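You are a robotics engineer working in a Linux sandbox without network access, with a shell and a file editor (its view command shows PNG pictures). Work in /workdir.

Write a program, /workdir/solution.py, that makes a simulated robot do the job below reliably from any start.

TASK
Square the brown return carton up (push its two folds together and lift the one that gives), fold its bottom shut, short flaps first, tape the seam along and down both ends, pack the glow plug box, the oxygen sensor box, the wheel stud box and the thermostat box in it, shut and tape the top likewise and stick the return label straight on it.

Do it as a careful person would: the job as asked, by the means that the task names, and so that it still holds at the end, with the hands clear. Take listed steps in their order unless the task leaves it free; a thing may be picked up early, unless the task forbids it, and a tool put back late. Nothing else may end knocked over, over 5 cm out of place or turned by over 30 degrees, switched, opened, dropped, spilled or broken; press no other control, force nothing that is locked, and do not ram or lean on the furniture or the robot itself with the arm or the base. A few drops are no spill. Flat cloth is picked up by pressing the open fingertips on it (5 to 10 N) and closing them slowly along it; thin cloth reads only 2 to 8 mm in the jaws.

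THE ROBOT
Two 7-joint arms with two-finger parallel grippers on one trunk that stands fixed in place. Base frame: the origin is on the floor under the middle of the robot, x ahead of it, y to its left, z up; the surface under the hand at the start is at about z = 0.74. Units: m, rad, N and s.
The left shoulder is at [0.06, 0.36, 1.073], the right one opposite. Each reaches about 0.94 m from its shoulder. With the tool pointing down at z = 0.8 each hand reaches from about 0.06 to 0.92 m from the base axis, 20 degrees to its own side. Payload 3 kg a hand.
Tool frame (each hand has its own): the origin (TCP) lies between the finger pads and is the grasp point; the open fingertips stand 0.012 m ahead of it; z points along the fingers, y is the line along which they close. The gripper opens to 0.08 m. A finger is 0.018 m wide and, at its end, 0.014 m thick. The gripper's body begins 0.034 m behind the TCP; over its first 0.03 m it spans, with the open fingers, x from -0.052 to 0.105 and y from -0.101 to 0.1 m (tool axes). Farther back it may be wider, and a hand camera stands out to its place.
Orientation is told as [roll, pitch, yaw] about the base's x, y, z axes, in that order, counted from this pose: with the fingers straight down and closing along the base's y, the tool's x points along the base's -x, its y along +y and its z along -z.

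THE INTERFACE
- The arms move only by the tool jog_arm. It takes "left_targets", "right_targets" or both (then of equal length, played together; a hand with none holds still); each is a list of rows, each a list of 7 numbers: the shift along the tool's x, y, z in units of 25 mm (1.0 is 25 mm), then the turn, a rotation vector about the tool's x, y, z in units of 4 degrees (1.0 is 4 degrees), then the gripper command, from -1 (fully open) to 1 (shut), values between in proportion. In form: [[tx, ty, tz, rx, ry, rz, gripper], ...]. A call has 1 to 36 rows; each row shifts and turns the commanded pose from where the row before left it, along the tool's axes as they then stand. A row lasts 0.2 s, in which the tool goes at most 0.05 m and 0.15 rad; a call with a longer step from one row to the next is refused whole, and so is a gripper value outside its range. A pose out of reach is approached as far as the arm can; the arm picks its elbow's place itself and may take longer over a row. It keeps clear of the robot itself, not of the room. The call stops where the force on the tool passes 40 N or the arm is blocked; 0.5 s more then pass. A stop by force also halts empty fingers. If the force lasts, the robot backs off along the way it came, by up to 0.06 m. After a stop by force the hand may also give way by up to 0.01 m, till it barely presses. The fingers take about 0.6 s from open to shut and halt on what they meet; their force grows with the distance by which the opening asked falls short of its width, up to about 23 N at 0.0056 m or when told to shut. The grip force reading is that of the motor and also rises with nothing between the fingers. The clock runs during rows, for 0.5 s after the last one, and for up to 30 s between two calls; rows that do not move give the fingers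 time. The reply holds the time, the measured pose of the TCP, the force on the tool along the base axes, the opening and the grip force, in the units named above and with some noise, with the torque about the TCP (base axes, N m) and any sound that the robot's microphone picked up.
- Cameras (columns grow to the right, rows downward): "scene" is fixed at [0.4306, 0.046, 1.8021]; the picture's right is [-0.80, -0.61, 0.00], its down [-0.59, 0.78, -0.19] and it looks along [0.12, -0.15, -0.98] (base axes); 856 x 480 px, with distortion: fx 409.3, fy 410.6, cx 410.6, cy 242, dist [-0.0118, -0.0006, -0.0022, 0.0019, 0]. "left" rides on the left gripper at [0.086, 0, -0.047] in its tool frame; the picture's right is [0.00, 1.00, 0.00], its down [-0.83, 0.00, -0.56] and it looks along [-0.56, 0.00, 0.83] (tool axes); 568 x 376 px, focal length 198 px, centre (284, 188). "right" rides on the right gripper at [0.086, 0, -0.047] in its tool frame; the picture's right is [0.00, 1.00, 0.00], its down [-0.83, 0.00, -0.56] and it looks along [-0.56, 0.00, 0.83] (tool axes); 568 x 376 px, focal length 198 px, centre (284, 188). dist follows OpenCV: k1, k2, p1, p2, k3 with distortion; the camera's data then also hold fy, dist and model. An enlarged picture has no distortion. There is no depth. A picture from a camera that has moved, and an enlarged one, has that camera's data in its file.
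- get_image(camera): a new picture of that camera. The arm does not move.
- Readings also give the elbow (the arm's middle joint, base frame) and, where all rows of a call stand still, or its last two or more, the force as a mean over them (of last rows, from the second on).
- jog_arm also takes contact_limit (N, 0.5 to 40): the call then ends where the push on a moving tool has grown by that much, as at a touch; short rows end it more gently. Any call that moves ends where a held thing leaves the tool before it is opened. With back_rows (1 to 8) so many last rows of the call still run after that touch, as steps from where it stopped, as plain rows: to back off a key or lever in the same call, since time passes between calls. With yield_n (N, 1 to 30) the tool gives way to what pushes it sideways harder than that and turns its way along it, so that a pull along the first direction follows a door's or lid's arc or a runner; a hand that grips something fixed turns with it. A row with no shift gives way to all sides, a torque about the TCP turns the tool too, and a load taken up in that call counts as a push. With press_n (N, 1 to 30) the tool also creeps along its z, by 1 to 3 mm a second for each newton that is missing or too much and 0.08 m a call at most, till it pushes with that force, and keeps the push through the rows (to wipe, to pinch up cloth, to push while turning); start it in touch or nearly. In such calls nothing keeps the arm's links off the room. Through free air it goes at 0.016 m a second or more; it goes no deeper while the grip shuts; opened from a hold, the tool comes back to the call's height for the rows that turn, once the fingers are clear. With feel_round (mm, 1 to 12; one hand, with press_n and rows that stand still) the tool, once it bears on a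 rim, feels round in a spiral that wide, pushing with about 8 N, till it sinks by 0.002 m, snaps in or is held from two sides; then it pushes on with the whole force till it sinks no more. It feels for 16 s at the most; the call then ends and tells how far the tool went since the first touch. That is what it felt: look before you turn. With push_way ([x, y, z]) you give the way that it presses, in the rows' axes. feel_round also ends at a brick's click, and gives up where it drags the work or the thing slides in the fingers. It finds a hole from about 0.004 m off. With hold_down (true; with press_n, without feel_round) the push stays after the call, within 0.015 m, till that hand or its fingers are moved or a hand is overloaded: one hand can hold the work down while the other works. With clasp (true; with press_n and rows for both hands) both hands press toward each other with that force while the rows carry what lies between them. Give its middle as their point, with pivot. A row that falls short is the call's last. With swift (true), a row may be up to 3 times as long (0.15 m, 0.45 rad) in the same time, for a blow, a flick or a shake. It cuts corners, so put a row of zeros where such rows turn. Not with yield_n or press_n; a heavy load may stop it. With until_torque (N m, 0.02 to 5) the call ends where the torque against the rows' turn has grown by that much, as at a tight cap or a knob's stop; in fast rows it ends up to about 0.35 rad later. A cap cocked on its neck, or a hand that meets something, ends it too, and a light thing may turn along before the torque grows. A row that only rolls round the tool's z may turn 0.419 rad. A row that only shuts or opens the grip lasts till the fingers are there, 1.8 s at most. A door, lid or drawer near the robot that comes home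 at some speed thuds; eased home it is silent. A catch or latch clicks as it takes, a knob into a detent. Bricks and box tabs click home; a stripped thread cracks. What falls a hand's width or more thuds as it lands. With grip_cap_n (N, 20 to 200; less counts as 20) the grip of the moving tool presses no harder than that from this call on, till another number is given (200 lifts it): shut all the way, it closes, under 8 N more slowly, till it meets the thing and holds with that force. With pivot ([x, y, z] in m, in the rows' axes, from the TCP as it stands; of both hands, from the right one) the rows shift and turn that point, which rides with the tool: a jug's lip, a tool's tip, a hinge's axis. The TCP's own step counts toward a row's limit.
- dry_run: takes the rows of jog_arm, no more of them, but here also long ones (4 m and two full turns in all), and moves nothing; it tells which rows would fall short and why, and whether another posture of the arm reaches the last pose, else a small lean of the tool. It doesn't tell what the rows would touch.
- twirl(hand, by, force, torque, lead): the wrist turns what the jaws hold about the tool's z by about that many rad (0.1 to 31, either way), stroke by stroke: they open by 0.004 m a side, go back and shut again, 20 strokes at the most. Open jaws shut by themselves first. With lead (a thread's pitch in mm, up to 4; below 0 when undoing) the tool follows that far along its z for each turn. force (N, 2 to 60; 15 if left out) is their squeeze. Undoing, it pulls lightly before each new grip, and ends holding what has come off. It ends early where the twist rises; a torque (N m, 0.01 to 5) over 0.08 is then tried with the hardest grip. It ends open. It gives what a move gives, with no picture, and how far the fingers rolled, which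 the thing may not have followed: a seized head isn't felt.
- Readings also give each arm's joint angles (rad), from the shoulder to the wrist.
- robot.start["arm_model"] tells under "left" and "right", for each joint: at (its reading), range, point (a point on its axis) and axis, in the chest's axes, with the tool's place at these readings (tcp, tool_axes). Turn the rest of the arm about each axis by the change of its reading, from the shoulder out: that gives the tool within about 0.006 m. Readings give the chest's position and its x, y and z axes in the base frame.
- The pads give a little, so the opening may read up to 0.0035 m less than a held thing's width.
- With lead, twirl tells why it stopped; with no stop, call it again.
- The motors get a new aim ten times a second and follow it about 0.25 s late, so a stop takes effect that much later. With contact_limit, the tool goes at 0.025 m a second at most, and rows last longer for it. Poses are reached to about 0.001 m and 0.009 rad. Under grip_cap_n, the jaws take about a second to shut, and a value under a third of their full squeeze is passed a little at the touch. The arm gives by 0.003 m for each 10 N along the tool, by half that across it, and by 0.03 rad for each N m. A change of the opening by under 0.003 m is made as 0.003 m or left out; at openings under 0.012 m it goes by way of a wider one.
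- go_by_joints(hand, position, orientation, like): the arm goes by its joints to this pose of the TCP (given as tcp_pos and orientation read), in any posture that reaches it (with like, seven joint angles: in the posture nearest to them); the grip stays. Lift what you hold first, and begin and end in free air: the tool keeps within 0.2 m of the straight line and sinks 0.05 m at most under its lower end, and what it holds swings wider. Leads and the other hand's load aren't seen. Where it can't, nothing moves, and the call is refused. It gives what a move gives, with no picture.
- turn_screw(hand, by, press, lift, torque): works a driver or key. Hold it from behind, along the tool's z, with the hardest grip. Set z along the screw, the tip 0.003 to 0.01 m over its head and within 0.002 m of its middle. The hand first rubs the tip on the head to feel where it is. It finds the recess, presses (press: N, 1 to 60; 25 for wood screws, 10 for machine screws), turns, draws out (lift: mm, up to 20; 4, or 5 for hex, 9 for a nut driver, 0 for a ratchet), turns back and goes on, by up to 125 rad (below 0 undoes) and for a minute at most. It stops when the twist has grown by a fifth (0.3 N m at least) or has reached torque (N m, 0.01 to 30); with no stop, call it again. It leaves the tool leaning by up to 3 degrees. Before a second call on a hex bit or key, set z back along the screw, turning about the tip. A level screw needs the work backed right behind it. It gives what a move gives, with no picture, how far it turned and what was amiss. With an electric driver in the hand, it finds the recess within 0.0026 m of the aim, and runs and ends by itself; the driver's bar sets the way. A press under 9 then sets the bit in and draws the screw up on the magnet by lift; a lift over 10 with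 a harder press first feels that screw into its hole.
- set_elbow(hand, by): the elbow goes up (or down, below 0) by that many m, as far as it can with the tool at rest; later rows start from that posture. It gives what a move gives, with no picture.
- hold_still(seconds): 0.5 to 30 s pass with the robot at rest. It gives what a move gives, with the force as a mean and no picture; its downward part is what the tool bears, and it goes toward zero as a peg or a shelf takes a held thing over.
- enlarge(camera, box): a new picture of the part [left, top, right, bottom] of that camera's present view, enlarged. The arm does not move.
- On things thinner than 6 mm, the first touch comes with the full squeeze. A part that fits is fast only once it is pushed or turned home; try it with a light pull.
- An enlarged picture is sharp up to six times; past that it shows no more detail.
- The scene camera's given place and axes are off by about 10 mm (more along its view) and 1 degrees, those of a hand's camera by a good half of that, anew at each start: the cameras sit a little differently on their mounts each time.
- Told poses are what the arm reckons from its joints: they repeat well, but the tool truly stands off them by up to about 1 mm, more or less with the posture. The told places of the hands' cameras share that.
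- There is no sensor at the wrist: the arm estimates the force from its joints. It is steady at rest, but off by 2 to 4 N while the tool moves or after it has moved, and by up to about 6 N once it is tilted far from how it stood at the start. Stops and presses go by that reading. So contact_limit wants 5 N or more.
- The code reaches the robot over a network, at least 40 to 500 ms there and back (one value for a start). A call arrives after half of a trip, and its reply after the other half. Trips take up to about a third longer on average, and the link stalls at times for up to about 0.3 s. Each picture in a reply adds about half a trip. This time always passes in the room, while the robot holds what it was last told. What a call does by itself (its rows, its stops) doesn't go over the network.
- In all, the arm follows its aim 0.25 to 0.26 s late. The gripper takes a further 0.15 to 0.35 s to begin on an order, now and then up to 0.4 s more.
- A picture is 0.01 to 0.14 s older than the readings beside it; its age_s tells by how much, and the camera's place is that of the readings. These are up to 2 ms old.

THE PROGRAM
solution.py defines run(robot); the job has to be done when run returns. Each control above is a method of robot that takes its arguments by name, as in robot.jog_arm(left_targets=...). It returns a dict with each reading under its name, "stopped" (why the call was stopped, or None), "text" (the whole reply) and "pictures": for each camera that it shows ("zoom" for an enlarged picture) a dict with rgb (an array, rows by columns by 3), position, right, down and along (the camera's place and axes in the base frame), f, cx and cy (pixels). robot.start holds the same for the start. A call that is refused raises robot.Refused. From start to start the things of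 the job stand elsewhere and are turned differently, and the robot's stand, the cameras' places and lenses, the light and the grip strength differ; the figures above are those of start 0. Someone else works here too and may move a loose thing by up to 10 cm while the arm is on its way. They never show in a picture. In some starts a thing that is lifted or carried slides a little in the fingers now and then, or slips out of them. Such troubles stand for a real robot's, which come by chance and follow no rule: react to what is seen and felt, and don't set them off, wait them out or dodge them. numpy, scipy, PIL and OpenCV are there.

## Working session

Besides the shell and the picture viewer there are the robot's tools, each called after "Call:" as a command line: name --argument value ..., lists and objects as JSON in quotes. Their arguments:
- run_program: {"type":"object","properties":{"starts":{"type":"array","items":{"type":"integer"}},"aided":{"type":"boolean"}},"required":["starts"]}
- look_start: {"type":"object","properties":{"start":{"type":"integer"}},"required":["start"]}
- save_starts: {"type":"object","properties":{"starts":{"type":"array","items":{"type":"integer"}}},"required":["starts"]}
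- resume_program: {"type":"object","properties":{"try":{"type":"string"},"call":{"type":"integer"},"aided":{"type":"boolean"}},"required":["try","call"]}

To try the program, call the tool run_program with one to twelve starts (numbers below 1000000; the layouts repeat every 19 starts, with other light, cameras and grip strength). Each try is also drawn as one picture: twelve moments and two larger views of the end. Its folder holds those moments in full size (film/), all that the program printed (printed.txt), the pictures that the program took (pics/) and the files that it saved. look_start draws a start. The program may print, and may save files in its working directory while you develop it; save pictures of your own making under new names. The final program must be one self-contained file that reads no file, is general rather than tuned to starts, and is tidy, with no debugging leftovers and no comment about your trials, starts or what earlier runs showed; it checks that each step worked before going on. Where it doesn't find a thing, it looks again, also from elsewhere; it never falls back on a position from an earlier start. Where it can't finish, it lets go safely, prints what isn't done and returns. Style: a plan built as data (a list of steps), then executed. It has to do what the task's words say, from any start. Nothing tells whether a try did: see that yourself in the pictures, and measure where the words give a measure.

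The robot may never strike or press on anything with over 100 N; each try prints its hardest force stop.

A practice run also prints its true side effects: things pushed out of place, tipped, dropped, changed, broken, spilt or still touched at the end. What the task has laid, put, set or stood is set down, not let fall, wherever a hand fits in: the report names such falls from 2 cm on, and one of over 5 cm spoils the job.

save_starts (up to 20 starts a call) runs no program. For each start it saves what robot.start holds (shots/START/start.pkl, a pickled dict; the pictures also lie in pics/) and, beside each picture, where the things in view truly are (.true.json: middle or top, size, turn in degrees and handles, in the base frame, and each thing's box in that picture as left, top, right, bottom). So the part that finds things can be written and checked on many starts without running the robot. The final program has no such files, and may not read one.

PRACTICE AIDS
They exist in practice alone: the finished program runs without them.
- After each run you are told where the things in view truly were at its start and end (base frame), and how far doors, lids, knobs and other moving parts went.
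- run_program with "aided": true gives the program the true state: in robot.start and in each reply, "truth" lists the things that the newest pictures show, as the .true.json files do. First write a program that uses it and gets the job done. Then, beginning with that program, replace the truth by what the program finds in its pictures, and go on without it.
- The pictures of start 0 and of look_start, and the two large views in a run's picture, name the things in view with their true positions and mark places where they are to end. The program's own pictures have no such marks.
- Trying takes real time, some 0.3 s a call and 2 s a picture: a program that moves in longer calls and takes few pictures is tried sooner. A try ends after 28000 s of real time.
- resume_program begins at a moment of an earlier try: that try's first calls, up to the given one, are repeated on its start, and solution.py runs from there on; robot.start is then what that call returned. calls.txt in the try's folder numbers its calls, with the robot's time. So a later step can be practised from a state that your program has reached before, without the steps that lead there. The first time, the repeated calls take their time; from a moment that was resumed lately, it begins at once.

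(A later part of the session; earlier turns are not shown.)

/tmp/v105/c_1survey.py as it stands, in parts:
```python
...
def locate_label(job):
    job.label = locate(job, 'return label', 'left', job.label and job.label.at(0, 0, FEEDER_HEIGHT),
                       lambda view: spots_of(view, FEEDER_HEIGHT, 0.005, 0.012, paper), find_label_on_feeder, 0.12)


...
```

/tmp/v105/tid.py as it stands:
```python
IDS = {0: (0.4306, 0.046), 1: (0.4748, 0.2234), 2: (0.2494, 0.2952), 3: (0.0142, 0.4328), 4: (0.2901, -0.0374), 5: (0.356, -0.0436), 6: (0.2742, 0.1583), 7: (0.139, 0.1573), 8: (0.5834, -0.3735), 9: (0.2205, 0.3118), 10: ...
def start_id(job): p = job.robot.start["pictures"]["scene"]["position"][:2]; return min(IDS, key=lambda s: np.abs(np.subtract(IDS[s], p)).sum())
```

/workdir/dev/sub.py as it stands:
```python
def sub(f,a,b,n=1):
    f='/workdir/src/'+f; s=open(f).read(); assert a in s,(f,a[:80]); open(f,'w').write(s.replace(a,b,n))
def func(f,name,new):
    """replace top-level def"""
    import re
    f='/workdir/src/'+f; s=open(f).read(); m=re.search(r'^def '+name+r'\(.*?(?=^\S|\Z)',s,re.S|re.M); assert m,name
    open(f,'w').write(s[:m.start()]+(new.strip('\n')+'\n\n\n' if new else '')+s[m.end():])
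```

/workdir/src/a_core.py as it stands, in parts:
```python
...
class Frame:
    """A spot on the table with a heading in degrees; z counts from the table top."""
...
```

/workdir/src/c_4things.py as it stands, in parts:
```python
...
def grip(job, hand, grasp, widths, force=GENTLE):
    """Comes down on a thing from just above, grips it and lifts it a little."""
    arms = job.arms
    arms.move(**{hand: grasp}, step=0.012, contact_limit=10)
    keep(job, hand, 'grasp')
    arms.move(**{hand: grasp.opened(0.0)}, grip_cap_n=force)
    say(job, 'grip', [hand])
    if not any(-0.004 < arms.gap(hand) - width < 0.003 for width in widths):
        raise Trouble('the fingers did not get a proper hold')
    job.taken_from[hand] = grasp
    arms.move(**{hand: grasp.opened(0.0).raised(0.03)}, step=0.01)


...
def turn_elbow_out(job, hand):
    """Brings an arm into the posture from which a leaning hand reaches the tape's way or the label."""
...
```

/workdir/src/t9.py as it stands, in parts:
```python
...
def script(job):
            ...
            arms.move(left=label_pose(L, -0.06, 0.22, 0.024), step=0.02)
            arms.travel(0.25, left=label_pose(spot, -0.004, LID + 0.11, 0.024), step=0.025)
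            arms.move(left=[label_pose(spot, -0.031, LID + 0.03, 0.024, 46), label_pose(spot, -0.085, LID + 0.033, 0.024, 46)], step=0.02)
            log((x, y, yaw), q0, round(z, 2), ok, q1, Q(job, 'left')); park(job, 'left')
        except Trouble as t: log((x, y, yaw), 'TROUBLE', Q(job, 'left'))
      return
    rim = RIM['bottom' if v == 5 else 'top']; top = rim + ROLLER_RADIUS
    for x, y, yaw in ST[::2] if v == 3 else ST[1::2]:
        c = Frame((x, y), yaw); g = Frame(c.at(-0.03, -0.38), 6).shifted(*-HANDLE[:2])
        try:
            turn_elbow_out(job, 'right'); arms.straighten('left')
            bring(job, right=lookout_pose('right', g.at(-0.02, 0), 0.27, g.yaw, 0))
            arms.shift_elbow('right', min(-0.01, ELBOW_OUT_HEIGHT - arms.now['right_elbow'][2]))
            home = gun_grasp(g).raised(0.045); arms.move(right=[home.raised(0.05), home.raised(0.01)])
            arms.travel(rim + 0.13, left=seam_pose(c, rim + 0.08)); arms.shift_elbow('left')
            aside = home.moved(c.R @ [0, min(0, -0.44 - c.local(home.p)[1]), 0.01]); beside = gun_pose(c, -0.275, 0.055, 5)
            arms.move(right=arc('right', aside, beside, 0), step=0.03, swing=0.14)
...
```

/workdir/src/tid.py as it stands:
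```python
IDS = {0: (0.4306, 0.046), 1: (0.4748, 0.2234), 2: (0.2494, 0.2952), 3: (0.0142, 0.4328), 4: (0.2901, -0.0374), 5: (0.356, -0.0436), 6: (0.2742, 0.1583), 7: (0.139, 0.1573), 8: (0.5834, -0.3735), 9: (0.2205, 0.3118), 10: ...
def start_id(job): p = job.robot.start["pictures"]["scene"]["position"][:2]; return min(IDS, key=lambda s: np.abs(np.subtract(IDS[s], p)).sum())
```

Call:
run_program --starts '[1,8,10,13,17,18]'

```text
start 1: the program ran to its end; ended at 446 s after 231 calls; force stops 0; side effects: none; picture: runs/106_start1/film.png
truly, at the start (base frame, m): brown return carton middle [0.7, -0.065, 0.742], turned -90.0 degrees; glow plug box middle [0.552, 0.184, 0.754], turned 175.0 degrees; brown return carton inside top [0.655, -0.065, 0.828], turned -90.0 degrees; oxygen sensor box middle [0.688, 0.144, 0.762], turned -120.0 degrees; wheel stud box middle [0.594, 0.322, 0.76], turned -155.0 degrees; thermostat box middle [0.68, 0.349, 0.765], turned -151.0 degrees; return label middle [0.805, 0.195, 0.815], turned -90.0 degrees; brown return carton back bottom flap middle [0.606, -0.235, 0.752], turned to 0.0 degrees (shut 90.0, open 0.0); brown return carton back wall middle [0.7, -0.235, 0.752], turned to 178.0 degrees (shut 90.0, open 0.0); brown return carton front bottom flap middle [0.606, -0.065, 0.742], turned to 0.0 degrees (shut 90.0, open 0.0); brown return carton left bottom flap middle [0.61, -0.03, 0.749], turned to 0.0 degrees (shut 90.0, open 0.0); brown return carton back top flap middle [0.794, -0.235, 0.752], turned to 0.0 degrees (shut 90.0, open 0.0); brown return carton left wall middle [0.7, -0.03, 0.749], turned to 2.0 degrees (shut 90.0, open 0.0); brown return carton front top flap middle [0.794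, -0.065, 0.742], turned to 0.0 degrees (shut 90.0, open 0.0); brown return carton left top flap middle [0.79, -0.03, 0.749], turned to 0.0 degrees (shut 90.0, open 0.0); red tape gun middle [0.714, -0.488, 0.769], turned 5.0 degrees
truly, at the end (base frame, m): brown return carton middle [0.7, -0.065, 0.742], turned -90.0 degrees; glow plug box middle [0.552, 0.184, 0.754], turned 175.0 degrees; brown return carton inside top [0.655, -0.065, 0.828], turned -90.0 degrees; oxygen sensor box middle [0.688, 0.144, 0.762], turned -120.0 degrees; wheel stud box middle [0.594, 0.322, 0.76], turned -155.0 degrees; thermostat box middle [0.68, 0.349, 0.765], turned -151.0 degrees; return label middle [0.805, 0.195, 0.815], turned -90.0 degrees
truly, parts that move: brown return carton back bottom flap turns from 90 (shut) to 0 (open) degrees: 0 at the start, 0 to 0 on the way, 0 at the end; brown return carton back wall turns from 90 (shut) to 0 (open) degrees: 178 at the start, 178 to 178 on the way, 178 at the end; brown return carton front bottom flap turns from 90 (shut) to 0 (open) degrees: 0 at the start, 0 to 0 on the way, 0 at the end; brown return carton left bottom flap turns from 90 (shut) to 0 (open) degrees: 0 at the start, 0 to 0 on the way, 0 at the end; brown return carton back top flap turns from 90 (shut) to 0 (open) degrees: 0 at the start, 0 to 0 on the way, 0 at the end; brown return carton left wall turns from 90 (shut) to 0 (open) degrees: 2 at the start, 2 to 2 on the way, 2 at the end; brown return carton front top flap turns from 90 (shut) to 0 (open) degrees: 0 at the start, 0 to 0 on the way, 0 at the end; brown return carton left top flap turns from 90 (shut) to 0 (open) degrees: 0 at the start, 0 to 0 on the way, 0 at the end

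start 8: the program ran to its end; ended at 351 s after 165 calls; force stops 0; side effects: none; picture: runs/106_start8/film.png
truly, at the start (base frame, m): brown return carton middle [0.742, -0.166, 0.742], turned -93.0 degrees; glow plug box middle [0.603, 0.112, 0.754], turned -115.0 degrees; brown return carton inside top [0.698, -0.164, 0.828], turned -93.0 degrees; oxygen sensor box middle [0.635, 0.235, 0.762], turned -16.0 degrees; wheel stud box middle [0.738, 0.109, 0.76], turned 43.0 degrees; thermostat box middle [0.726, 0.011, 0.765], turned -116.0 degrees; return label middle [0.874, 0.045, 0.815], turned -105.0 degrees; brown return carton back bottom flap middle [0.64, -0.331, 0.752], turned to 0.0 degrees (shut 90.0, open 0.0); brown return carton front bottom flap middle [0.649, -0.161, 0.742], turned to 0.0 degrees (shut 90.0, open 0.0); brown return carton left bottom flap middle [0.654, -0.126, 0.749], turned to 0.0 degrees (shut 90.0, open 0.0); brown return carton back wall middle [0.734, -0.336, 0.752], turned to 178.0 degrees (shut 90.0, open 0.0); brown return carton left wall middle [0.744, -0.131, 0.749], turned to 2.0 degrees (shut 90.0, open 0.0); brown return carton back top flap middle [0.827, -0.341, 0.752], turned to 0.0 degrees (shut 90.0, open 0.0); label feeder middle [0.9, 0.039, 0.777], turned -105.0 degrees
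truly, at the end (base frame, m): brown return carton middle [0.742, -0.166, 0.742], turned -93.0 degrees; glow plug box middle [0.603, 0.112, 0.754], turned -115.0 degrees; brown return carton inside top [0.698, -0.164, 0.828], turned -93.0 degrees; oxygen sensor box middle [0.635, 0.235, 0.762], turned -16.0 degrees; wheel stud box middle [0.738, 0.109, 0.76], turned 43.0 degrees; thermostat box middle [0.726, 0.011, 0.765], turned -116.0 degrees; return label middle [0.874, 0.045, 0.815], turned -105.0 degrees
truly, parts that move: brown return carton back bottom flap turns from 90 (shut) to 0 (open) degrees: 0 at the start, 0 to 0 on the way, 0 at the end; brown return carton front bottom flap turns from 90 (shut) to 0 (open) degrees: 0 at the start, 0 to 0 on the way, 0 at the end; brown return carton left bottom flap turns from 90 (shut) to 0 (open) degrees: 0 at the start, 0 to 0 on the way, 0 at the end; brown return carton back wall turns from 90 (shut) to 0 (open) degrees: 178 at the start, 178 to 178 on the way, 178 at the end; brown return carton left wall turns from 90 (shut) to 0 (open) degrees: 2 at the start, 2 to 2 on the way, 2 at the end; brown return carton back top flap turns from 90 (shut) to 0 (open) degrees: 0 at the start, 0 to 0 on the way, 0 at the end; brown return carton left top flap turns from 90 (shut) to 0 (open) degrees: 0 at the start, 0 to 0 on the way, 0 at the end; brown return carton front top flap turns from 90 (shut) to 0 (open) degrees: 0 at the start, 0 to 0 on the way, 0 at the end

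start 10: the program ran to its end; ended at 411 s after 171 calls; force stops 0; side effects: none; picture: runs/106_start10/film.png
truly, at the start (base frame, m): brown return carton middle [0.69, -0.203, 0.742], turned -74.0 degrees; glow plug box middle [0.593, 0.064, 0.754], turned -88.0 degrees; brown return carton inside top [0.647, -0.216, 0.828], turned -74.0 degrees; oxygen sensor box middle [0.706, 0.0, 0.762], turned 163.0 degrees; wheel stud box middle [0.717, 0.092, 0.76], turned 92.0 degrees; thermostat box middle [0.681, 0.289, 0.765], turned 15.0 degrees; return label middle [0.83, 0.093, 0.815], turned -88.0 degrees; brown return carton front bottom flap middle [0.6, -0.23, 0.742], turned to 0.0 degrees (shut 90.0, open 0.0); brown return carton left bottom flap middle [0.593, -0.195, 0.749], turned to 0.0 degrees (shut 90.0, open 0.0); brown return carton back bottom flap middle [0.648, -0.393, 0.752], turned to 0.0 degrees (shut 90.0, open 0.0); brown return carton left wall middle [0.68, -0.169, 0.749], turned to 2.0 degrees (shut 90.0, open 0.0); brown return carton back wall middle [0.738, -0.366, 0.752], turned to 178.0 degrees (shut 90.0, open 0.0); label feeder middle [0.856, 0.094, 0.777], turned -88.0 degrees; brown return carton left top flap middle [0.766, -0.144, 0.749], turned to 0.0 degrees (shut 90.0, open 0.0); brown return carton front top flap middle [0.78, -0.177, 0.742], turned to 0.0 degrees (shut 90.0, open 0.0); brown return carton back top flap middle [0.828, -0.34, 0.752], turned to 0.0 degrees (shut 90.0, open 0.0)
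truly, at the end (base frame, m): brown return carton middle [0.69, -0.203, 0.742], turned -74.0 degrees; glow plug box middle [0.593, 0.064, 0.754], turned -88.0 degrees; brown return carton inside top [0.647, -0.216, 0.828], turned -74.0 degrees; oxygen sensor box middle [0.706, 0.0, 0.762], turned 163.0 degrees; wheel stud box middle [0.717, 0.092, 0.76], turned 92.0 degrees; thermostat box middle [0.681, 0.289, 0.765], turned 15.0 degrees; return label middle [0.83, 0.093, 0.815], turned -88.0 degrees
truly, parts that move: brown return carton front bottom flap turns from 90 (shut) to 0 (open) degrees: 0 at the start, 0 to 0 on the way, 0 at the end; brown return carton left bottom flap turns from 90 (shut) to 0 (open) degrees: 0 at the start, 0 to 0 on the way, 0 at the end; brown return carton back bottom flap turns from 90 (shut) to 0 (open) degrees: 0 at the start, 0 to 0 on the way, 0 at the end; brown return carton left wall turns from 90 (shut) to 0 (open) degrees: 2 at the start, 2 to 2 on the way, 2 at the end; brown return carton back wall turns from 90 (shut) to 0 (open) degrees: 178 at the start, 178 to 178 on the way, 178 at the end; brown return carton left top flap turns from 90 (shut) to 0 (open) degrees: 0 at the start, 0 to 0 on the way, 0 at the end; brown return carton front top flap turns from 90 (shut) to 0 (open) degrees: 0 at the start, 0 to 0 on the way, 0 at the end; brown return carton back top flap turns from 90 (shut) to 0 (open) degrees: 0 at the start, 0 to 0 on the way, 0 at the end

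start 13: the program ran to its end; ended at 39 s after 24 calls; force stops 0; side effects: none; picture: runs/106_start13/film.png
truly, at the start (base frame, m): brown return carton middle [0.702, -0.158, 0.742], turned -113.0 degrees; glow plug box middle [0.691, 0.306, 0.754], turned -58.0 degrees; brown return carton inside top [0.66, -0.141, 0.828], turned -113.0 degrees; oxygen sensor box middle [0.644, 0.052, 0.762], turned 179.0 degrees; wheel stud box middle [0.585, 0.16, 0.76], turned -109.0 degrees; thermostat box middle [0.715, 0.186, 0.765], turned -84.0 degrees; return label middle [0.851, 0.106, 0.815], turned -86.0 degrees; brown return carton back bottom flap middle [0.55, -0.279, 0.752], turned to 0.0 degrees (shut 90.0, open 0.0); brown return carton front bottom flap middle [0.615, -0.122, 0.742], turned to 0.0 degrees (shut 90.0, open 0.0); brown return carton left bottom flap middle [0.632, -0.091, 0.749], turned to 0.0 degrees (shut 90.0, open 0.0); brown return carton back wall middle [0.636, -0.315, 0.752], turned to 178.0 degrees (shut 90.0, open 0.0); brown return carton left wall middle [0.715, -0.126, 0.749], turned to 2.0 degrees (shut 90.0, open 0.0); brown return carton back top flap middle [0.723, -0.351, 0.752], turned to 0.0 degrees (shut 90.0, open 0.0); label feeder middle [0.877, 0.108, 0.777], turned -86.0 degrees; brown return carton front top flap middle [0.788, -0.194, 0.742], turned to 0.0 degrees (shut 90.0, open 0.0); brown return carton left top flap middle [0.798, -0.16, 0.749], turned to 0.0 degrees (shut 90.0, open 0.0)
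truly, at the end (base frame, m): brown return carton middle [0.702, -0.158, 0.742], turned -113.0 degrees; glow plug box middle [0.691, 0.306, 0.754], turned -58.0 degrees; brown return carton inside top [0.66, -0.141, 0.828], turned -113.0 degrees; oxygen sensor box middle [0.644, 0.052, 0.762], turned 179.0 degrees; wheel stud box middle [0.585, 0.16, 0.76], turned -109.0 degrees; thermostat box middle [0.715, 0.186, 0.765], turned -84.0 degrees; return label middle [0.851, 0.106, 0.815], turned -86.0 degrees; brown return carton front bottom flap middle [0.615, -0.122, 0.742], turned to 0.0 degrees (shut 90.0, open 0.0); brown return carton left bottom flap middle [0.632, -0.091, 0.749], turned to 0.0 degrees (shut 90.0, open 0.0); brown return carton back bottom flap middle [0.55, -0.279, 0.752], turned to 0.0 degrees (shut 90.0, open 0.0); brown return carton right bottom flap middle [0.54, -0.313, 0.745], turned to -0.0 degrees (shut 90.0, open 0.0); brown return carton left wall middle [0.715, -0.126, 0.749], turned to 2.0 degrees (shut 90.0, open 0.0); brown return carton back wall middle [0.636, -0.315, 0.752], turned to 178.0 degrees (shut 90.0, open 0.0); brown return carton right wall middle [0.623, -0.348, 0.745], turned to 2.0 degrees (shut 90.0, open 0.0); red tape gun middle [0.697, -0.565, 0.769], turned -17.0 degrees; brown return carton right top flap middle [0.706, -0.382, 0.745], turned to -0.0 degrees (shut 90.0, open 0.0)
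truly, parts that move: brown return carton back bottom flap turns from 90 (shut) to 0 (open) degrees: 0 at the start, 0 to 0 on the way, 0 at the end; brown return carton front bottom flap turns from 90 (shut) to 0 (open) degrees: 0 at the start, 0 to 0 on the way, 0 at the end; brown return carton left bottom flap turns from 90 (shut) to 0 (open) degrees: 0 at the start, 0 to 0 on the way, 0 at the end; brown return carton back wall turns from 90 (shut) to 0 (open) degrees: 178 at the start, 178 to 178 on the way, 178 at the end; brown return carton left wall turns from 90 (shut) to 0 (open) degrees: 2 at the start, 2 to 2 on the way, 2 at the end; brown return carton back top flap turns from 90 (shut) to 0 (open) degrees: 0 at the start, 0 to 0 on the way, 0 at the end; brown return carton front top flap turns from 90 (shut) to 0 (open) degrees: 0 at the start, 0 to 0 on the way, 0 at the end; brown return carton left top flap turns from 90 (shut) to 0 (open) degrees: 0 at the start, 0 to 0 on the way, 0 at the end

start 17: the program ran to its end; ended at 39 s after 22 calls; force stops 0; side effects: none; picture: runs/106_start17/film.png
truly, at the start (base frame, m): brown return carton middle [0.579, -0.255, 0.742], turned -66.0 degrees; glow plug box middle [0.691, 0.201, 0.754], turned 16.0 degrees; brown return carton inside top [0.538, -0.273, 0.828], turned -66.0 degrees; oxygen sensor box middle [0.645, -0.014, 0.762], turned 30.0 degrees; wheel stud box middle [0.556, 0.102, 0.76], turned -56.0 degrees; thermostat box middle [0.699, 0.107, 0.765], turned 90.0 degrees; return label middle [0.823, 0.013, 0.815], turned -105.0 degrees; brown return carton back wall middle [0.649, -0.409, 0.752], turned to 178.0 degrees (shut 90.0, open 0.0);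 brown return carton left wall middle [0.564, -0.223, 0.749], turned to 2.0 degrees (shut 90.0, open 0.0); brown return carton back top flap middle [0.734, -0.371, 0.752], turned to 0.0 degrees (shut 90.0, open 0.0); brown return carton front top flap middle [0.664, -0.216, 0.742], turned to 0.0 degrees (shut 90.0, open 0.0); brown return carton back bottom flap middle [0.563, -0.448, 0.752], turned to 0.0 degrees (shut 90.0, open 0.0); brown return carton front bottom flap middle [0.493, -0.293, 0.742], turned to 0.0 degrees (shut 90.0, open 0.0); brown return carton left top flap middle [0.646, -0.186, 0.749], turned to 0.0 degrees (shut 90.0, open 0.0); brown return carton left bottom flap middle [0.482, -0.26, 0.749], turned to 0.0 degrees (shut 90.0, open 0.0); red tape gun middle [0.718, -0.598, 0.769], turned 0.0 degrees
truly, at the end (base frame, m): glow plug box middle [0.691, 0.201, 0.754], turned 16.0 degrees; brown return carton inside top [0.538, -0.273, 0.828], turned -66.0 degrees; oxygen sensor box middle [0.645, -0.014, 0.762], turned 30.0 degrees; wheel stud box middle [0.556, 0.102, 0.76], turned -56.0 degrees; thermostat box middle [0.699, 0.107, 0.765], turned 90.0 degrees; return label middle [0.823, 0.013, 0.815], turned -105.0 degrees; brown return carton left wall middle [0.564, -0.223, 0.749], turned to 2.0 degrees (shut 90.0, open 0.0); brown return carton left bottom flap middle [0.482, -0.26, 0.749], turned to 0.0 degrees (shut 90.0, open 0.0); brown return carton left top flap middle [0.646, -0.186, 0.749], turned to 0.0 degrees (shut 90.0, open 0.0); brown return carton front bottom flap middle [0.493, -0.293, 0.742], turned to 0.0 degrees (shut 90.0, open 0.0); brown return carton back bottom flap middle [0.563, -0.448, 0.752], turned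 to 0.0 degrees (shut 90.0, open 0.0); brown return carton front top flap middle [0.664, -0.216, 0.742], turned to 0.0 degrees (shut 90.0, open 0.0); brown return carton back wall middle [0.649, -0.409, 0.752], turned to 178.0 degrees (shut 90.0, open 0.0); red tape gun middle [0.718, -0.598, 0.769], turned 0.0 degrees; brown return carton back top flap middle [0.734, -0.371, 0.752], turned to 0.0 degrees (shut 90.0, open 0.0); label feeder middle [0.848, 0.006, 0.777], turned -105.0 degrees
truly, parts that move: brown return carton back wall turns from 90 (shut) to 0 (open) degrees: 178 at the start, 178 to 178 on the way, 178 at the end; brown return carton left wall turns from 90 (shut) to 0 (open) degrees: 2 at the start, 2 to 2 on the way, 2 at the end; brown return carton back top flap turns from 90 (shut) to 0 (open) degrees: 0 at the start, 0 to 0 on the way, 0 at the end; brown return carton front top flap turns from 90 (shut) to 0 (open) degrees: 0 at the start, 0 to 0 on the way, 0 at the end; brown return carton back bottom flap turns from 90 (shut) to 0 (open) degrees: 0 at the start, 0 to 0 on the way, 0 at the end; brown return carton front bottom flap turns from 90 (shut) to 0 (open) degrees: 0 at the start, 0 to 0 on the way, 0 at the end; brown return carton left top flap turns from 90 (shut) to 0 (open) degrees: 0 at the start, 0 to 0 on the way, 0 at the end; brown return carton left bottom flap turns from 90 (shut) to 0 (open) degrees: 0 at the start, 0 to 0 on the way, 0 at the end

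start 18: the program ran to its end; ended at 39 s after 24 calls; force stops 0; side effects: none; picture: runs/106_start18/film.png
truly, at the start (base frame, m): brown return carton middle [0.715, -0.202, 0.742], turned -88.0 degrees; glow plug box middle [0.56, -0.023, 0.754], turned 100.0 degrees; brown return carton inside top [0.671, -0.203, 0.828], turned -88.0 degrees; oxygen sensor box middle [0.707, 0.001, 0.762], turned -104.0 degrees; wheel stud box middle [0.623, 0.236, 0.76], turned -153.0 degrees; thermostat box middle [0.721, 0.183, 0.765], turned -163.0 degrees; return label middle [0.829, 0.089, 0.815], turned -117.0 degrees; brown return carton back bottom flap middle [0.626, -0.374, 0.752], turned to 0.0 degrees (shut 90.0, open 0.0); brown return carton back wall middle [0.72, -0.372, 0.752], turned to 178.0 degrees (shut 90.0, open 0.0); brown return carton front bottom flap middle [0.622, -0.204, 0.742], turned to 0.0 degrees (shut 90.0, open 0.0); brown return carton left bottom flap middle [0.625, -0.169, 0.749], turned to 0.0 degrees (shut 90.0, open 0.0); brown return carton left wall middle [0.714, -0.167, 0.749], turned to 2.0 degrees (shut 90.0, open 0.0); brown return carton back top flap middle [0.814, -0.369, 0.752], turned to 0.0 degrees (shut 90.0, open 0.0); brown return carton front top flap middle [0.809, -0.199, 0.742], turned to 0.0 degrees (shut 90.0, open 0.0); brown return carton left top flap middle [0.804, -0.164, 0.749], turned to 0.0 degrees (shut 90.0, open 0.0); label feeder middle [0.852, 0.077, 0.777], turned -117.0 degrees
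truly, at the end (base frame, m): brown return carton middle [0.715, -0.202, 0.742], turned -88.0 degrees; glow plug box middle [0.56, -0.023, 0.754], turned 100.0 degrees; brown return carton inside top [0.671, -0.203, 0.828], turned -88.0 degrees; oxygen sensor box middle [0.707, 0.001, 0.762], turned -104.0 degrees; wheel stud box middle [0.623, 0.236, 0.76], turned -153.0 degrees; thermostat box middle [0.721, 0.183, 0.765], turned -163.0 degrees; return label middle [0.829, 0.089, 0.815], turned -117.0 degrees; brown return carton back bottom flap middle [0.626, -0.374, 0.752], turned to 0.0 degrees (shut 90.0, open 0.0); brown return carton left bottom flap middle [0.625, -0.169, 0.749], turned to 0.0 degrees (shut 90.0, open 0.0); brown return carton front bottom flap middle [0.622, -0.204, 0.742], turned to 0.0 degrees (shut 90.0, open 0.0); brown return carton back wall middle [0.72, -0.372, 0.752], turned to 178.0 degrees (shut 90.0, open 0.0); brown return carton left wall middle [0.714, -0.167, 0.749], turned to 2.0 degrees (shut 90.0, open 0.0); red tape gun middle [0.831, -0.607, 0.769], turned 6.0 degrees; brown return carton back top flap middle [0.814, -0.369, 0.752], turned to 0.0 degrees (shut 90.0, open 0.0); brown return carton left top flap middle [0.804, -0.164, 0.749], turned to 0.0 degrees (shut 90.0, open 0.0); brown return carton front top flap middle [0.809, -0.199, 0.742], turned to 0.0 degrees (shut 90.0, open 0.0)
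truly, parts that move: brown return carton back bottom flap turns from 90 (shut) to 0 (open) degrees: 0 at the start, 0 to 0 on the way, 0 at the end; brown return carton back wall turns from 90 (shut) to 0 (open) degrees: 178 at the start, 178 to 178 on the way, 178 at the end; brown return carton front bottom flap turns from 90 (shut) to 0 (open) degrees: 0 at the start, 0 to 0 on the way, 0 at the end; brown return carton left bottom flap turns from 90 (shut) to 0 (open) degrees: 0 at the start, 0 to 0 on the way, 0 at the end; brown return carton left wall turns from 90 (shut) to 0 (open) degrees: 2 at the start, 2 to 2 on the way, 2 at the end; brown return carton back top flap turns from 90 (shut) to 0 (open) degrees: 0 at the start, 0 to 0 on the way, 0 at the end; brown return carton front top flap turns from 90 (shut) to 0 (open) degrees: 0 at the start, 0 to 0 on the way, 0 at the end; brown return carton left top flap turns from 90 (shut) to 0 (open) degrees: 0 at the start, 0 to 0 on the way, 0 at the end
```

```bash
cd /workdir; for s in 1 8 10; do cat runs/106_start$s/log.txt | sed 's/, /,/g; s/(1 is at the shoulder)//; s/another posture.*//; s/approached as far as the arm can//' | cut -c1-190; done; for s in 13 17 18; do grep -v "dry_run" runs/106_start$s/log.txt | sed 's/, /,/g; s/approached as far as the arm can//' | cut -c1-190; done
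```

```text
variant 0
(0.73,0.14,-27) [-1.2,1.4,1.4,2.3,-2.2,0.7,-0.6] 1.13 True [-1.0,1.4,1.3,2.1,-2.3,0.6,-0.5] [-0.5,1.4,1.3,2.0,-1.5,0.4,-1.6]
(0.68,0.08,-30) [-1.2,1.3,1.5,2.4,-2.3,0.7,-0.4] 1.15 True [-1.0,1.4,1.3,2.2,-2.4,0.7,-0.5] [-0.5,1.4,1.3,2.1,-1.6,0.5,-1.5]
(0.79,0,-27) [-0.7,1.3,1.4,2.0,-2.2,0.7,-0.4] 1.15 True [-0.6,1.4,1.3,1.7,-2.2,0.7,-0.5] [-0.5,1.4,1.3,2.0,-1.5,0.5,-1.7]
(0.84,0.09,-27) [-0.9,1.4,1.4,1.9,-2.1,0.6,-0.7] 1.12 True [-0.7,1.4,1.3,1.6,-2.1,0.5,-0.7] [-0.5,1.4,1.3,1.9,-1.3,0.5,-1.8]
(0.88,0.04,-15) [-0.6,1.3,1.3,1.7,-2.1,0.8,-0.3] 1.15 True [-0.4,1.4,1.2,1.4,-2.2,0.7,-0.4] [-0.4,1.4,1.3,1.8,-1.2,0.5,-1.9]
(0.74,0.14,-11) [-1.1,1.1,1.4,2.3,-2.3,0.9,-0.1] 1.2 True [-0.9,1.2,1.3,2.1,-2.4,0.8,-0.1] [-0.5,1.4,1.3,2.0,-1.5,0.5,-1.6]
(0.55,0.1,0) [-1.1,0.7,1.8,2.7,-2.0,1.1,0.5] 1.32 True [-0.8,0.7,1.4,2.6,-2.2,1.0,0.6] [-0.5,1.2,1.2,2.2,-1.7,0.3,-1.3]
(0.63,0.1,21) [-0.6,0.6,1.4,2.3,-1.7,1.3,0.6] 1.32 True [-0.5,0.8,1.2,2.2,-1.9,1.2,0.6] [-0.5,1.4,1.3,2.1,-1.6,0.4,-1.4]
(0.72,0,16) [-0.3,0.9,1.2,1.9,-1.9,1.3,0.4] 1.25 True [-0.2,1.0,1.1,1.8,-2.0,1.2,0.4] [-0.5,1.4,1.3,2.0,-1.5,0.5,-1.6]
(0.8,0.19,0) [-1.0,1.1,1.4,2.2,-2.2,0.9,0.0] 1.21 True [-0.8,1.2,1.2,1.9,-2.3,0.9,-0.0] [-0.5,1.4,1.3,1.9,-1.4,0.5,-1.7]
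END 231 t=446
variant 1
#11   !dry_run left hand would fall short: row 4,5,6,7 (row 4: joint 6 at its end ; short by 0.018 m and 0.0 rad; 
(0.73,0.14,-27) [-0.8,0.6,1.2,2.4,0.6,-0.6,-2.6][-0.8,0.7,1.2,2.4,0.6,-0.6,-2.7] 1.31 False [-0.4,0.7,0.8,2.2,0.4,-0.5,-2.4] [-0.2,0.8,1.0,2.2,0.1,-0.0,-2.7]
#28   !dry_run left hand would fall short: row 1,2,3,4,5,6,7 (row 1: joint 6 at its end ; short by 0.003 m and 0.0 rad; 
#29   !jog_arm left hand out of reach,: row 2 (row 2: joint 6 at its end ; short by 0.014 m and 0.0 rad)
(0.68,0.08,-30) TROUBLE [-0.1,0.4,0.5,2.5,-0.0,-0.6,-1.8]
(0.79,0,-27) [0.9,0.7,-0.8,2.0,-0.9,-0.5,-0.4][1.0,0.7,-0.9,1.9,-1.0,-0.5,-0.3] 1.28 True [0.8,0.9,-0.6,1.7,-1.0,-0.4,-0.4] [-0.4,1.1,1.1,2.0,-1.0,0.2,-1.9]
(0.84,0.09,-27) [0.1,0.6,0.1,2.0,-0.7,-0.3,-1.2][-0.4,0.8,1.0,1.9,1.1,-0.4,-3.2] 1.29 True [-0.1,0.9,0.7,1.6,1.0,-0.3,-3.1] [0.2,0.6,0.5,1.9,1.1,0.3,-3.4]
(0.88,0.04,-15) [0.4,0.7,-0.2,1.6,-1.5,-0.1,0.1][-0.5,1.0,1.1,1.7,-2.0,0.6,-0.2] 1.27 True [-0.3,1.3,1.0,1.3,-2.0,0.5,-0.4] [-0.5,1.4,1.3,1.8,-1.3,0.5,-1.9]
(0.74,0.14,-11) [0.2,0.3,0.1,2.1,-2.5,0.1,1.0][-1.1,1.1,1.4,2.3,-2.3,0.8,-0.1] 1.36 True [-0.9,1.2,1.3,2.1,-2.4,0.8,-0.1] [-0.5,1.4,1.3,2.0,-1.5,0.5,-1.6]
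(0.55,0.1,0) [-0.2,-0.2,0.9,2.6,-1.9,0.4,0.8][-0.9,-0.7,1.5,2.4,-2.5,-0.1,1.8] 1.39 True [-1.3,-0.5,1.9,2.4,-2.3,0.1,1.5] [-0.4,1.0,1.0,2.2,-1.6,0.1,-1.3]
(0.63,0.1,21) [0.4,0.2,0.3,2.3,-1.5,0.8,0.7][-0.6,1.2,1.6,2.4,-2.0,1.7,0.5] 1.37 True [-0.6,1.2,1.4,2.3,-2.2,1.6,0.5] [-0.6,1.4,1.3,2.1,-1.7,0.5,-1.4]
(0.72,0,16) [0.6,0.4,0.2,1.9,-1.4,0.8,0.5][-0.3,1.1,1.4,1.9,-2.0,1.5,0.4] 1.32 True [-0.3,1.2,1.3,1.8,-2.1,1.4,0.3] [-0.5,1.4,1.3,2.0,-1.6,0.5,-1.6]
(0.8,0.19,0) [0.3,0.4,-0.1,2.0,-2.1,0.2,0.7][-1.0,1.1,1.4,2.2,-2.2,0.9,0.0] 1.34 True [-0.8,1.2,1.3,1.9,-2.3,0.9,-0.0] [-0.5,1.4,1.3,2.0,-1.5,0.5,-1.7]
END 165 t=351
variant 2
swing True
(0.73,0.14,-27) [-1.1,0.8,1.3,2.2,-2.3,0.3,-0.1] 1.27 True [-0.9,1.0,1.1,2.0,-2.3,0.3,-0.2] [-0.5,1.2,1.1,2.0,-1.3,0.3,-1.6]
swing True
(0.68,0.08,-30) [-1.1,0.8,1.3,2.3,-2.3,0.4,-0.0] 1.27 True [-0.8,1.0,1.2,2.1,-2.4,0.4,-0.1] [-0.4,1.2,1.1,2.1,-1.4,0.2,-1.5]
swing True
(0.79,0,-27) [-0.6,0.9,1.1,1.9,-2.1,0.4,-0.2] 1.23 True [-0.4,1.1,1.0,1.6,-2.1,0.4,-0.3] [-0.5,1.3,1.2,2.0,-1.4,0.4,-1.7]
swing True
(0.84,0.09,-27) [-0.6,0.8,0.9,1.8,-2.0,0.2,-0.3] 1.25 True [-0.4,1.1,0.8,1.5,-1.9,0.2,-0.4] [-0.4,1.3,1.2,1.9,-1.2,0.4,-1.8]
swing True
(0.88,0.04,-15) [-0.5,1.0,1.0,1.7,-2.0,0.5,-0.2] 1.21 True [-0.3,1.2,0.9,1.3,-2.0,0.5,-0.3] [-0.4,1.4,1.3,1.8,-1.2,0.5,-1.9]
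swing True
(0.74,0.14,-11) [-1.0,0.7,1.3,2.3,-2.2,0.6,0.2] 1.29 True [-0.8,0.9,1.1,2.0,-2.3,0.6,0.1] [-0.5,1.3,1.2,2.0,-1.4,0.4,-1.6]
swing True
(0.55,0.1,0) [-1.2,0.5,1.9,2.7,-1.9,0.9,0.6] 1.37 True [-0.7,0.5,1.3,2.5,-2.1,0.8,0.7] [-0.4,1.0,1.1,2.2,-1.6,0.1,-1.3]
swing True
(0.63,0.1,21) [-0.5,0.5,1.3,2.3,-1.7,1.2,0.7] 1.33 True [-0.4,0.7,1.1,2.2,-1.9,1.2,0.7] [-0.5,1.3,1.2,2.1,-1.6,0.4,-1.4]
swing True
(0.72,0,16) [-0.0,0.6,0.9,1.9,-1.7,1.1,0.5] 1.3 True [-0.0,0.8,0.8,1.8,-1.8,1.0,0.5] [-0.5,1.2,1.2,2.0,-1.4,0.3,-1.6]
swing True
(0.8,0.19,0) [-0.9,0.8,1.2,2.1,-2.1,0.7,0.2] 1.28 True [-0.7,1.0,1.1,1.9,-2.2,0.7,0.1] [-0.5,1.4,1.3,2.0,-1.4,0.4,-1.7]
END 171 t=410
variant 3
^^^^^^^^^^^^^^^^^^^^^^^^^^^^^^^^^^^^^^^^^^^^^^^^^^^^^^^^^^^^^^^^^^^^^^^^^^^^^^^^^^^^^^^^^^^^^
  File "solution.py",line 1716,in guide_gun
    job.arms.move(right=[gun_pose(job.carton,*spot) for spot in way],step=step,swing=0.07)
                         ~~~~~~~~^^^^^^^^^^^^^^^^^^^
  File "solution.py",line 434,in gun_pose
    return carton.pose(np.array([0,y,z]) + G @ (HANDLE - ROLLER),G @ GUN_GRASP,0.0)
           ^^^^^^^^^^^
AttributeError: 'NoneType' object has no attribute 'pose'

#24   S fail 
END 24 t=38
variant 4
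^^^^^^^^^^^^^^^^^^^^^^^^^^^^^^^^^^^^^^^^^^^^^^^^^^^^^^^^^^^^^^^^^^^^^^^^^^^^^^^^^^^^^^^^^^^^^
  File "solution.py",line 1716,in guide_gun
    job.arms.move(right=[gun_pose(job.carton,*spot) for spot in way],step=step,swing=0.07)
                         ~~~~~~~~^^^^^^^^^^^^^^^^^^^
  File "solution.py",line 434,in gun_pose
    return carton.pose(np.array([0,y,z]) + G @ (HANDLE - ROLLER),G @ GUN_GRASP,0.0)
           ^^^^^^^^^^^
AttributeError: 'NoneType' object has no attribute 'pose'

#22   S fail 
END 22 t=38
variant 5
^^^^^^^^^^^^^^^^^^^^^^^^^^^^^^^^^^^^^^^^^^^^^^^^^^^^^^^^^^^^^^^^^^^^^^^^^^^^^^^^^^^^^^^^^^^^^
  File "solution.py",line 1716,in guide_gun
    job.arms.move(right=[gun_pose(job.carton,*spot) for spot in way],step=step,swing=0.07)
                         ~~~~~~~~^^^^^^^^^^^^^^^^^^^
  File "solution.py",line 434,in gun_pose
    return carton.pose(np.array([0,y,z]) + G @ (HANDLE - ROLLER),G @ GUN_GRASP,0.0)
           ^^^^^^^^^^^
AttributeError: 'NoneType' object has no attribute 'pose'

#24   S fail 
END 24 t=39
```

```bash
cd /workdir && python3 - <<'E'
exec(open('/workdir/dev/sub.py').read())
sub('c_4things.py','''    arms = job.arms
    locate_label(job)
''','''    arms = job.arms
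    turn_elbow_out(job, 'left')
    locate_label(job)
''')
sub('t9.py','c = Frame((x, y), yaw); g =','job.carton = c = Frame((x, y), yaw); g =')
E
src/B tid.py t9.py
```

```text
(no output)
```

Call:
run_program --starts '[13,17,18]' --aided true

```text
start 13: the program ran to its end; ended at 356 s after 179 calls; force stops 0; side effects: none; picture: runs/107_start13/film.png
truly, at the start (base frame, m): brown return carton middle [0.702, -0.158, 0.742], turned -113.0 degrees; glow plug box middle [0.691, 0.306, 0.754], turned -58.0 degrees; brown return carton inside top [0.66, -0.141, 0.828], turned -113.0 degrees; oxygen sensor box middle [0.644, 0.052, 0.762], turned 179.0 degrees; wheel stud box middle [0.585, 0.16, 0.76], turned -109.0 degrees; thermostat box middle [0.715, 0.186, 0.765], turned -84.0 degrees; return label middle [0.851, 0.106, 0.815], turned -86.0 degrees; brown return carton back bottom flap middle [0.55, -0.279, 0.752], turned to 0.0 degrees (shut 90.0, open 0.0); brown return carton front bottom flap middle [0.615, -0.122, 0.742], turned to 0.0 degrees (shut 90.0, open 0.0); brown return carton left bottom flap middle [0.632, -0.091, 0.749], turned to 0.0 degrees (shut 90.0, open 0.0); brown return carton back wall middle [0.636, -0.315, 0.752], turned to 178.0 degrees (shut 90.0, open 0.0); brown return carton left wall middle [0.715, -0.126, 0.749], turned to 2.0 degrees (shut 90.0, open 0.0); brown return carton back top flap middle [0.723, -0.351, 0.752], turned to 0.0 degrees (shut 90.0, open 0.0); label feeder middle [0.877, 0.108, 0.777], turned -86.0 degrees; brown return carton front top flap middle [0.788, -0.194, 0.742], turned to 0.0 degrees (shut 90.0, open 0.0); brown return carton left top flap middle [0.798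, -0.16, 0.749], turned to 0.0 degrees (shut 90.0, open 0.0)
truly, at the end (base frame, m): brown return carton middle [0.702, -0.158, 0.742], turned -113.0 degrees; glow plug box middle [0.691, 0.306, 0.754], turned -58.0 degrees; brown return carton inside top [0.66, -0.141, 0.828], turned -113.0 degrees; oxygen sensor box middle [0.644, 0.052, 0.762], turned 179.0 degrees; wheel stud box middle [0.585, 0.16, 0.76], turned -109.0 degrees; thermostat box middle [0.715, 0.186, 0.765], turned -84.0 degrees; return label middle [0.851, 0.106, 0.815], turned -86.0 degrees; red tape gun middle [0.697, -0.565, 0.769], turned -17.0 degrees; brown return carton right top flap middle [0.706, -0.382, 0.745], turned to -0.0 degrees (shut 90.0, open 0.0); brown return carton right wall middle [0.623, -0.348, 0.745], turned to 2.0 degrees (shut 90.0, open 0.0); brown return carton back top flap middle [0.723, -0.351, 0.752], turned to 0.0 degrees (shut 90.0, open 0.0); brown return carton back wall middle [0.636, -0.315, 0.752], turned to 178.0 degrees (shut 90.0, open 0.0); brown return carton back bottom flap middle [0.55, -0.279, 0.752], turned to 0.0 degrees (shut 90.0, open 0.0); brown return carton front top flap middle [0.788, -0.194, 0.742], turned to 0.0 degrees (shut 90.0, open 0.0)
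truly, parts that move: brown return carton back bottom flap turns from 90 (shut) to 0 (open) degrees: 0 at the start, 0 to 0 on the way, 0 at the end; brown return carton front bottom flap turns from 90 (shut) to 0 (open) degrees: 0 at the start, 0 to 0 on the way, 0 at the end; brown return carton left bottom flap turns from 90 (shut) to 0 (open) degrees: 0 at the start, 0 to 0 on the way, 0 at the end; brown return carton back wall turns from 90 (shut) to 0 (open) degrees: 178 at the start, 178 to 178 on the way, 178 at the end; brown return carton left wall turns from 90 (shut) to 0 (open) degrees: 2 at the start, 2 to 2 on the way, 2 at the end; brown return carton back top flap turns from 90 (shut) to 0 (open) degrees: 0 at the start, 0 to 0 on the way, 0 at the end; brown return carton front top flap turns from 90 (shut) to 0 (open) degrees: 0 at the start, 0 to 0 on the way, 0 at the end; brown return carton left top flap turns from 90 (shut) to 0 (open) degrees: 0 at the start, 0 to 0 on the way, 0 at the end

start 17: the program ran to its end; ended at 370 s after 177 calls; force stops 0; side effects: none; picture: runs/107_start17/film.png
truly, at the start (base frame, m): brown return carton middle [0.579, -0.255, 0.742], turned -66.0 degrees; glow plug box middle [0.691, 0.201, 0.754], turned 16.0 degrees; brown return carton inside top [0.538, -0.273, 0.828], turned -66.0 degrees; oxygen sensor box middle [0.645, -0.014, 0.762], turned 30.0 degrees; wheel stud box middle [0.556, 0.102, 0.76], turned -56.0 degrees; thermostat box middle [0.699, 0.107, 0.765], turned 90.0 degrees; return label middle [0.823, 0.013, 0.815], turned -105.0 degrees; brown return carton back wall middle [0.649, -0.409, 0.752], turned to 178.0 degrees (shut 90.0, open 0.0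); brown return carton left wall middle [0.564, -0.223, 0.749], turned to 2.0 degrees (shut 90.0, open 0.0); brown return carton back top flap middle [0.734, -0.371, 0.752], turned to 0.0 degrees (shut 90.0, open 0.0); brown return carton front top flap middle [0.664, -0.216, 0.742], turned to 0.0 degrees (shut 90.0, open 0.0); brown return carton back bottom flap middle [0.563, -0.448, 0.752], turned to 0.0 degrees (shut 90.0, open 0.0); brown return carton front bottom flap middle [0.493, -0.293, 0.742], turned to 0.0 degrees (shut 90.0, open 0.0); brown return carton left top flap middle [0.646, -0.186, 0.749], turned to 0.0 degrees (shut 90.0, open 0.0); brown return carton left bottom flap middle [0.482, -0.26, 0.749], turned to 0.0 degrees (shut 90.0, open 0.0); red tape gun middle [0.718, -0.598, 0.769], turned 0.0 degrees
truly, at the end (base frame, m): brown return carton middle [0.579, -0.255, 0.742], turned -66.0 degrees; glow plug box middle [0.691, 0.201, 0.754], turned 16.0 degrees; brown return carton inside top [0.538, -0.273, 0.828], turned -66.0 degrees; oxygen sensor box middle [0.645, -0.014, 0.762], turned 30.0 degrees; wheel stud box middle [0.556, 0.102, 0.76], turned -56.0 degrees; thermostat box middle [0.699, 0.107, 0.765], turned 90.0 degrees; return label middle [0.823, 0.013, 0.815], turned -105.0 degrees; red tape gun middle [0.718, -0.598, 0.769], turned 0.0 degrees; brown return carton right bottom flap middle [0.581, -0.479, 0.745], turned to -0.0 degrees (shut 90.0, open 0.0); brown return carton right wall middle [0.663, -0.442, 0.745], turned to 2.0 degrees (shut 90.0, open 0.0); brown return carton back bottom flap middle [0.563, -0.448, 0.752], turned to 0.0 degrees (shut 90.0, open 0.0); brown return carton back wall middle [0.649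, -0.409, 0.752], turned to 178.0 degrees (shut 90.0, open 0.0); brown return carton back top flap middle [0.734, -0.371, 0.752], turned to 0.0 degrees (shut 90.0, open 0.0); brown return carton front bottom flap middle [0.493, -0.293, 0.742], turned to 0.0 degrees (shut 90.0, open 0.0); brown return carton left bottom flap middle [0.482, -0.26, 0.749], turned to 0.0 degrees (shut 90.0, open 0.0); brown return carton front top flap middle [0.664, -0.216, 0.742], turned to 0.0 degrees (shut 90.0, open 0.0)
truly, parts that move: brown return carton back wall turns from 90 (shut) to 0 (open) degrees: 178 at the start, 178 to 178 on the way, 178 at the end; brown return carton left wall turns from 90 (shut) to 0 (open) degrees: 2 at the start, 2 to 2 on the way, 2 at the end; brown return carton back top flap turns from 90 (shut) to 0 (open) degrees: 0 at the start, 0 to 0 on the way, 0 at the end; brown return carton front top flap turns from 90 (shut) to 0 (open) degrees: 0 at the start, 0 to 0 on the way, 0 at the end; brown return carton back bottom flap turns from 90 (shut) to 0 (open) degrees: 0 at the start, 0 to 0 on the way, 0 at the end; brown return carton front bottom flap turns from 90 (shut) to 0 (open) degrees: 0 at the start, 0 to 0 on the way, 0 at the end; brown return carton left top flap turns from 90 (shut) to 0 (open) degrees: 0 at the start, 0 to 0 on the way, 0 at the end; brown return carton left bottom flap turns from 90 (shut) to 0 (open) degrees: 0 at the start, 0 to 0 on the way, 0 at the end

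start 18: the program ran to its end; ended at 363 s after 177 calls; force stops 0; side effects: none; picture: runs/107_start18/film.png
truly, at the start (base frame, m): brown return carton middle [0.715, -0.202, 0.742], turned -88.0 degrees; glow plug box middle [0.56, -0.023, 0.754], turned 100.0 degrees; brown return carton inside top [0.671, -0.203, 0.828], turned -88.0 degrees; oxygen sensor box middle [0.707, 0.001, 0.762], turned -104.0 degrees; wheel stud box middle [0.623, 0.236, 0.76], turned -153.0 degrees; thermostat box middle [0.721, 0.183, 0.765], turned -163.0 degrees; return label middle [0.829, 0.089, 0.815], turned -117.0 degrees; brown return carton back bottom flap middle [0.626, -0.374, 0.752], turned to 0.0 degrees (shut 90.0, open 0.0); brown return carton back wall middle [0.72, -0.372, 0.752], turned to 178.0 degrees (shut 90.0, open 0.0); brown return carton front bottom flap middle [0.622, -0.204, 0.742], turned to 0.0 degrees (shut 90.0, open 0.0); brown return carton left bottom flap middle [0.625, -0.169, 0.749], turned to 0.0 degrees (shut 90.0, open 0.0); brown return carton left wall middle [0.714, -0.167, 0.749], turned to 2.0 degrees (shut 90.0, open 0.0); brown return carton back top flap middle [0.814, -0.369, 0.752], turned to 0.0 degrees (shut 90.0, open 0.0); brown return carton front top flap middle [0.809, -0.199, 0.742], turned to 0.0 degrees (shut 90.0, open 0.0); brown return carton left top flap middle [0.804, -0.164, 0.749], turned to 0.0 degrees (shut 90.0, open 0.0); label feeder middle [0.852, 0.077, 0.777], turned -117.0 degrees
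truly, at the end (base frame, m): brown return carton middle [0.715, -0.202, 0.742], turned -88.0 degrees; glow plug box middle [0.56, -0.023, 0.754], turned 100.0 degrees; brown return carton inside top [0.671, -0.203, 0.828], turned -88.0 degrees; oxygen sensor box middle [0.707, 0.001, 0.762], turned -104.0 degrees; wheel stud box middle [0.623, 0.236, 0.76], turned -153.0 degrees; thermostat box middle [0.721, 0.183, 0.765], turned -163.0 degrees; return label middle [0.829, 0.089, 0.815], turned -117.0 degrees; brown return carton right bottom flap middle [0.631, -0.409, 0.745], turned to -0.0 degrees (shut 90.0, open 0.0); red tape gun middle [0.831, -0.607, 0.769], turned 6.0 degrees; brown return carton right wall middle [0.721, -0.407, 0.745], turned to 2.0 degrees (shut 90.0, open 0.0); brown return carton back bottom flap middle [0.626, -0.374, 0.752], turned to 0.0 degrees (shut 90.0, open 0.0); brown return carton back wall middle [0.72, -0.372, 0.752], turned to 178.0 degrees (shut 90.0, open 0.0); brown return carton right top flap middle [0.811, -0.404, 0.745], turned to -0.0 degrees (shut 90.0, open 0.0); brown return carton back top flap middle [0.814, -0.369, 0.752], turned to 0.0 degrees (shut 90.0, open 0.0); brown return carton front bottom flap middle [0.622, -0.204, 0.742], turned to 0.0 degrees (shut 90.0, open 0.0); brown return carton front top flap middle [0.809, -0.199, 0.742], turned to 0.0 degrees (shut 90.0, open 0.0)
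truly, parts that move: brown return carton back bottom flap turns from 90 (shut) to 0 (open) degrees: 0 at the start, 0 to 0 on the way, 0 at the end; brown return carton back wall turns from 90 (shut) to 0 (open) degrees: 178 at the start, 178 to 178 on the way, 178 at the end; brown return carton front bottom flap turns from 90 (shut) to 0 (open) degrees: 0 at the start, 0 to 0 on the way, 0 at the end; brown return carton left bottom flap turns from 90 (shut) to 0 (open) degrees: 0 at the start, 0 to 0 on the way, 0 at the end; brown return carton left wall turns from 90 (shut) to 0 (open) degrees: 2 at the start, 2 to 2 on the way, 2 at the end; brown return carton back top flap turns from 90 (shut) to 0 (open) degrees: 0 at the start, 0 to 0 on the way, 0 at the end; brown return carton front top flap turns from 90 (shut) to 0 (open) degrees: 0 at the start, 0 to 0 on the way, 0 at the end; brown return carton left top flap turns from 90 (shut) to 0 (open) degrees: 0 at the start, 0 to 0 on the way, 0 at the end
```

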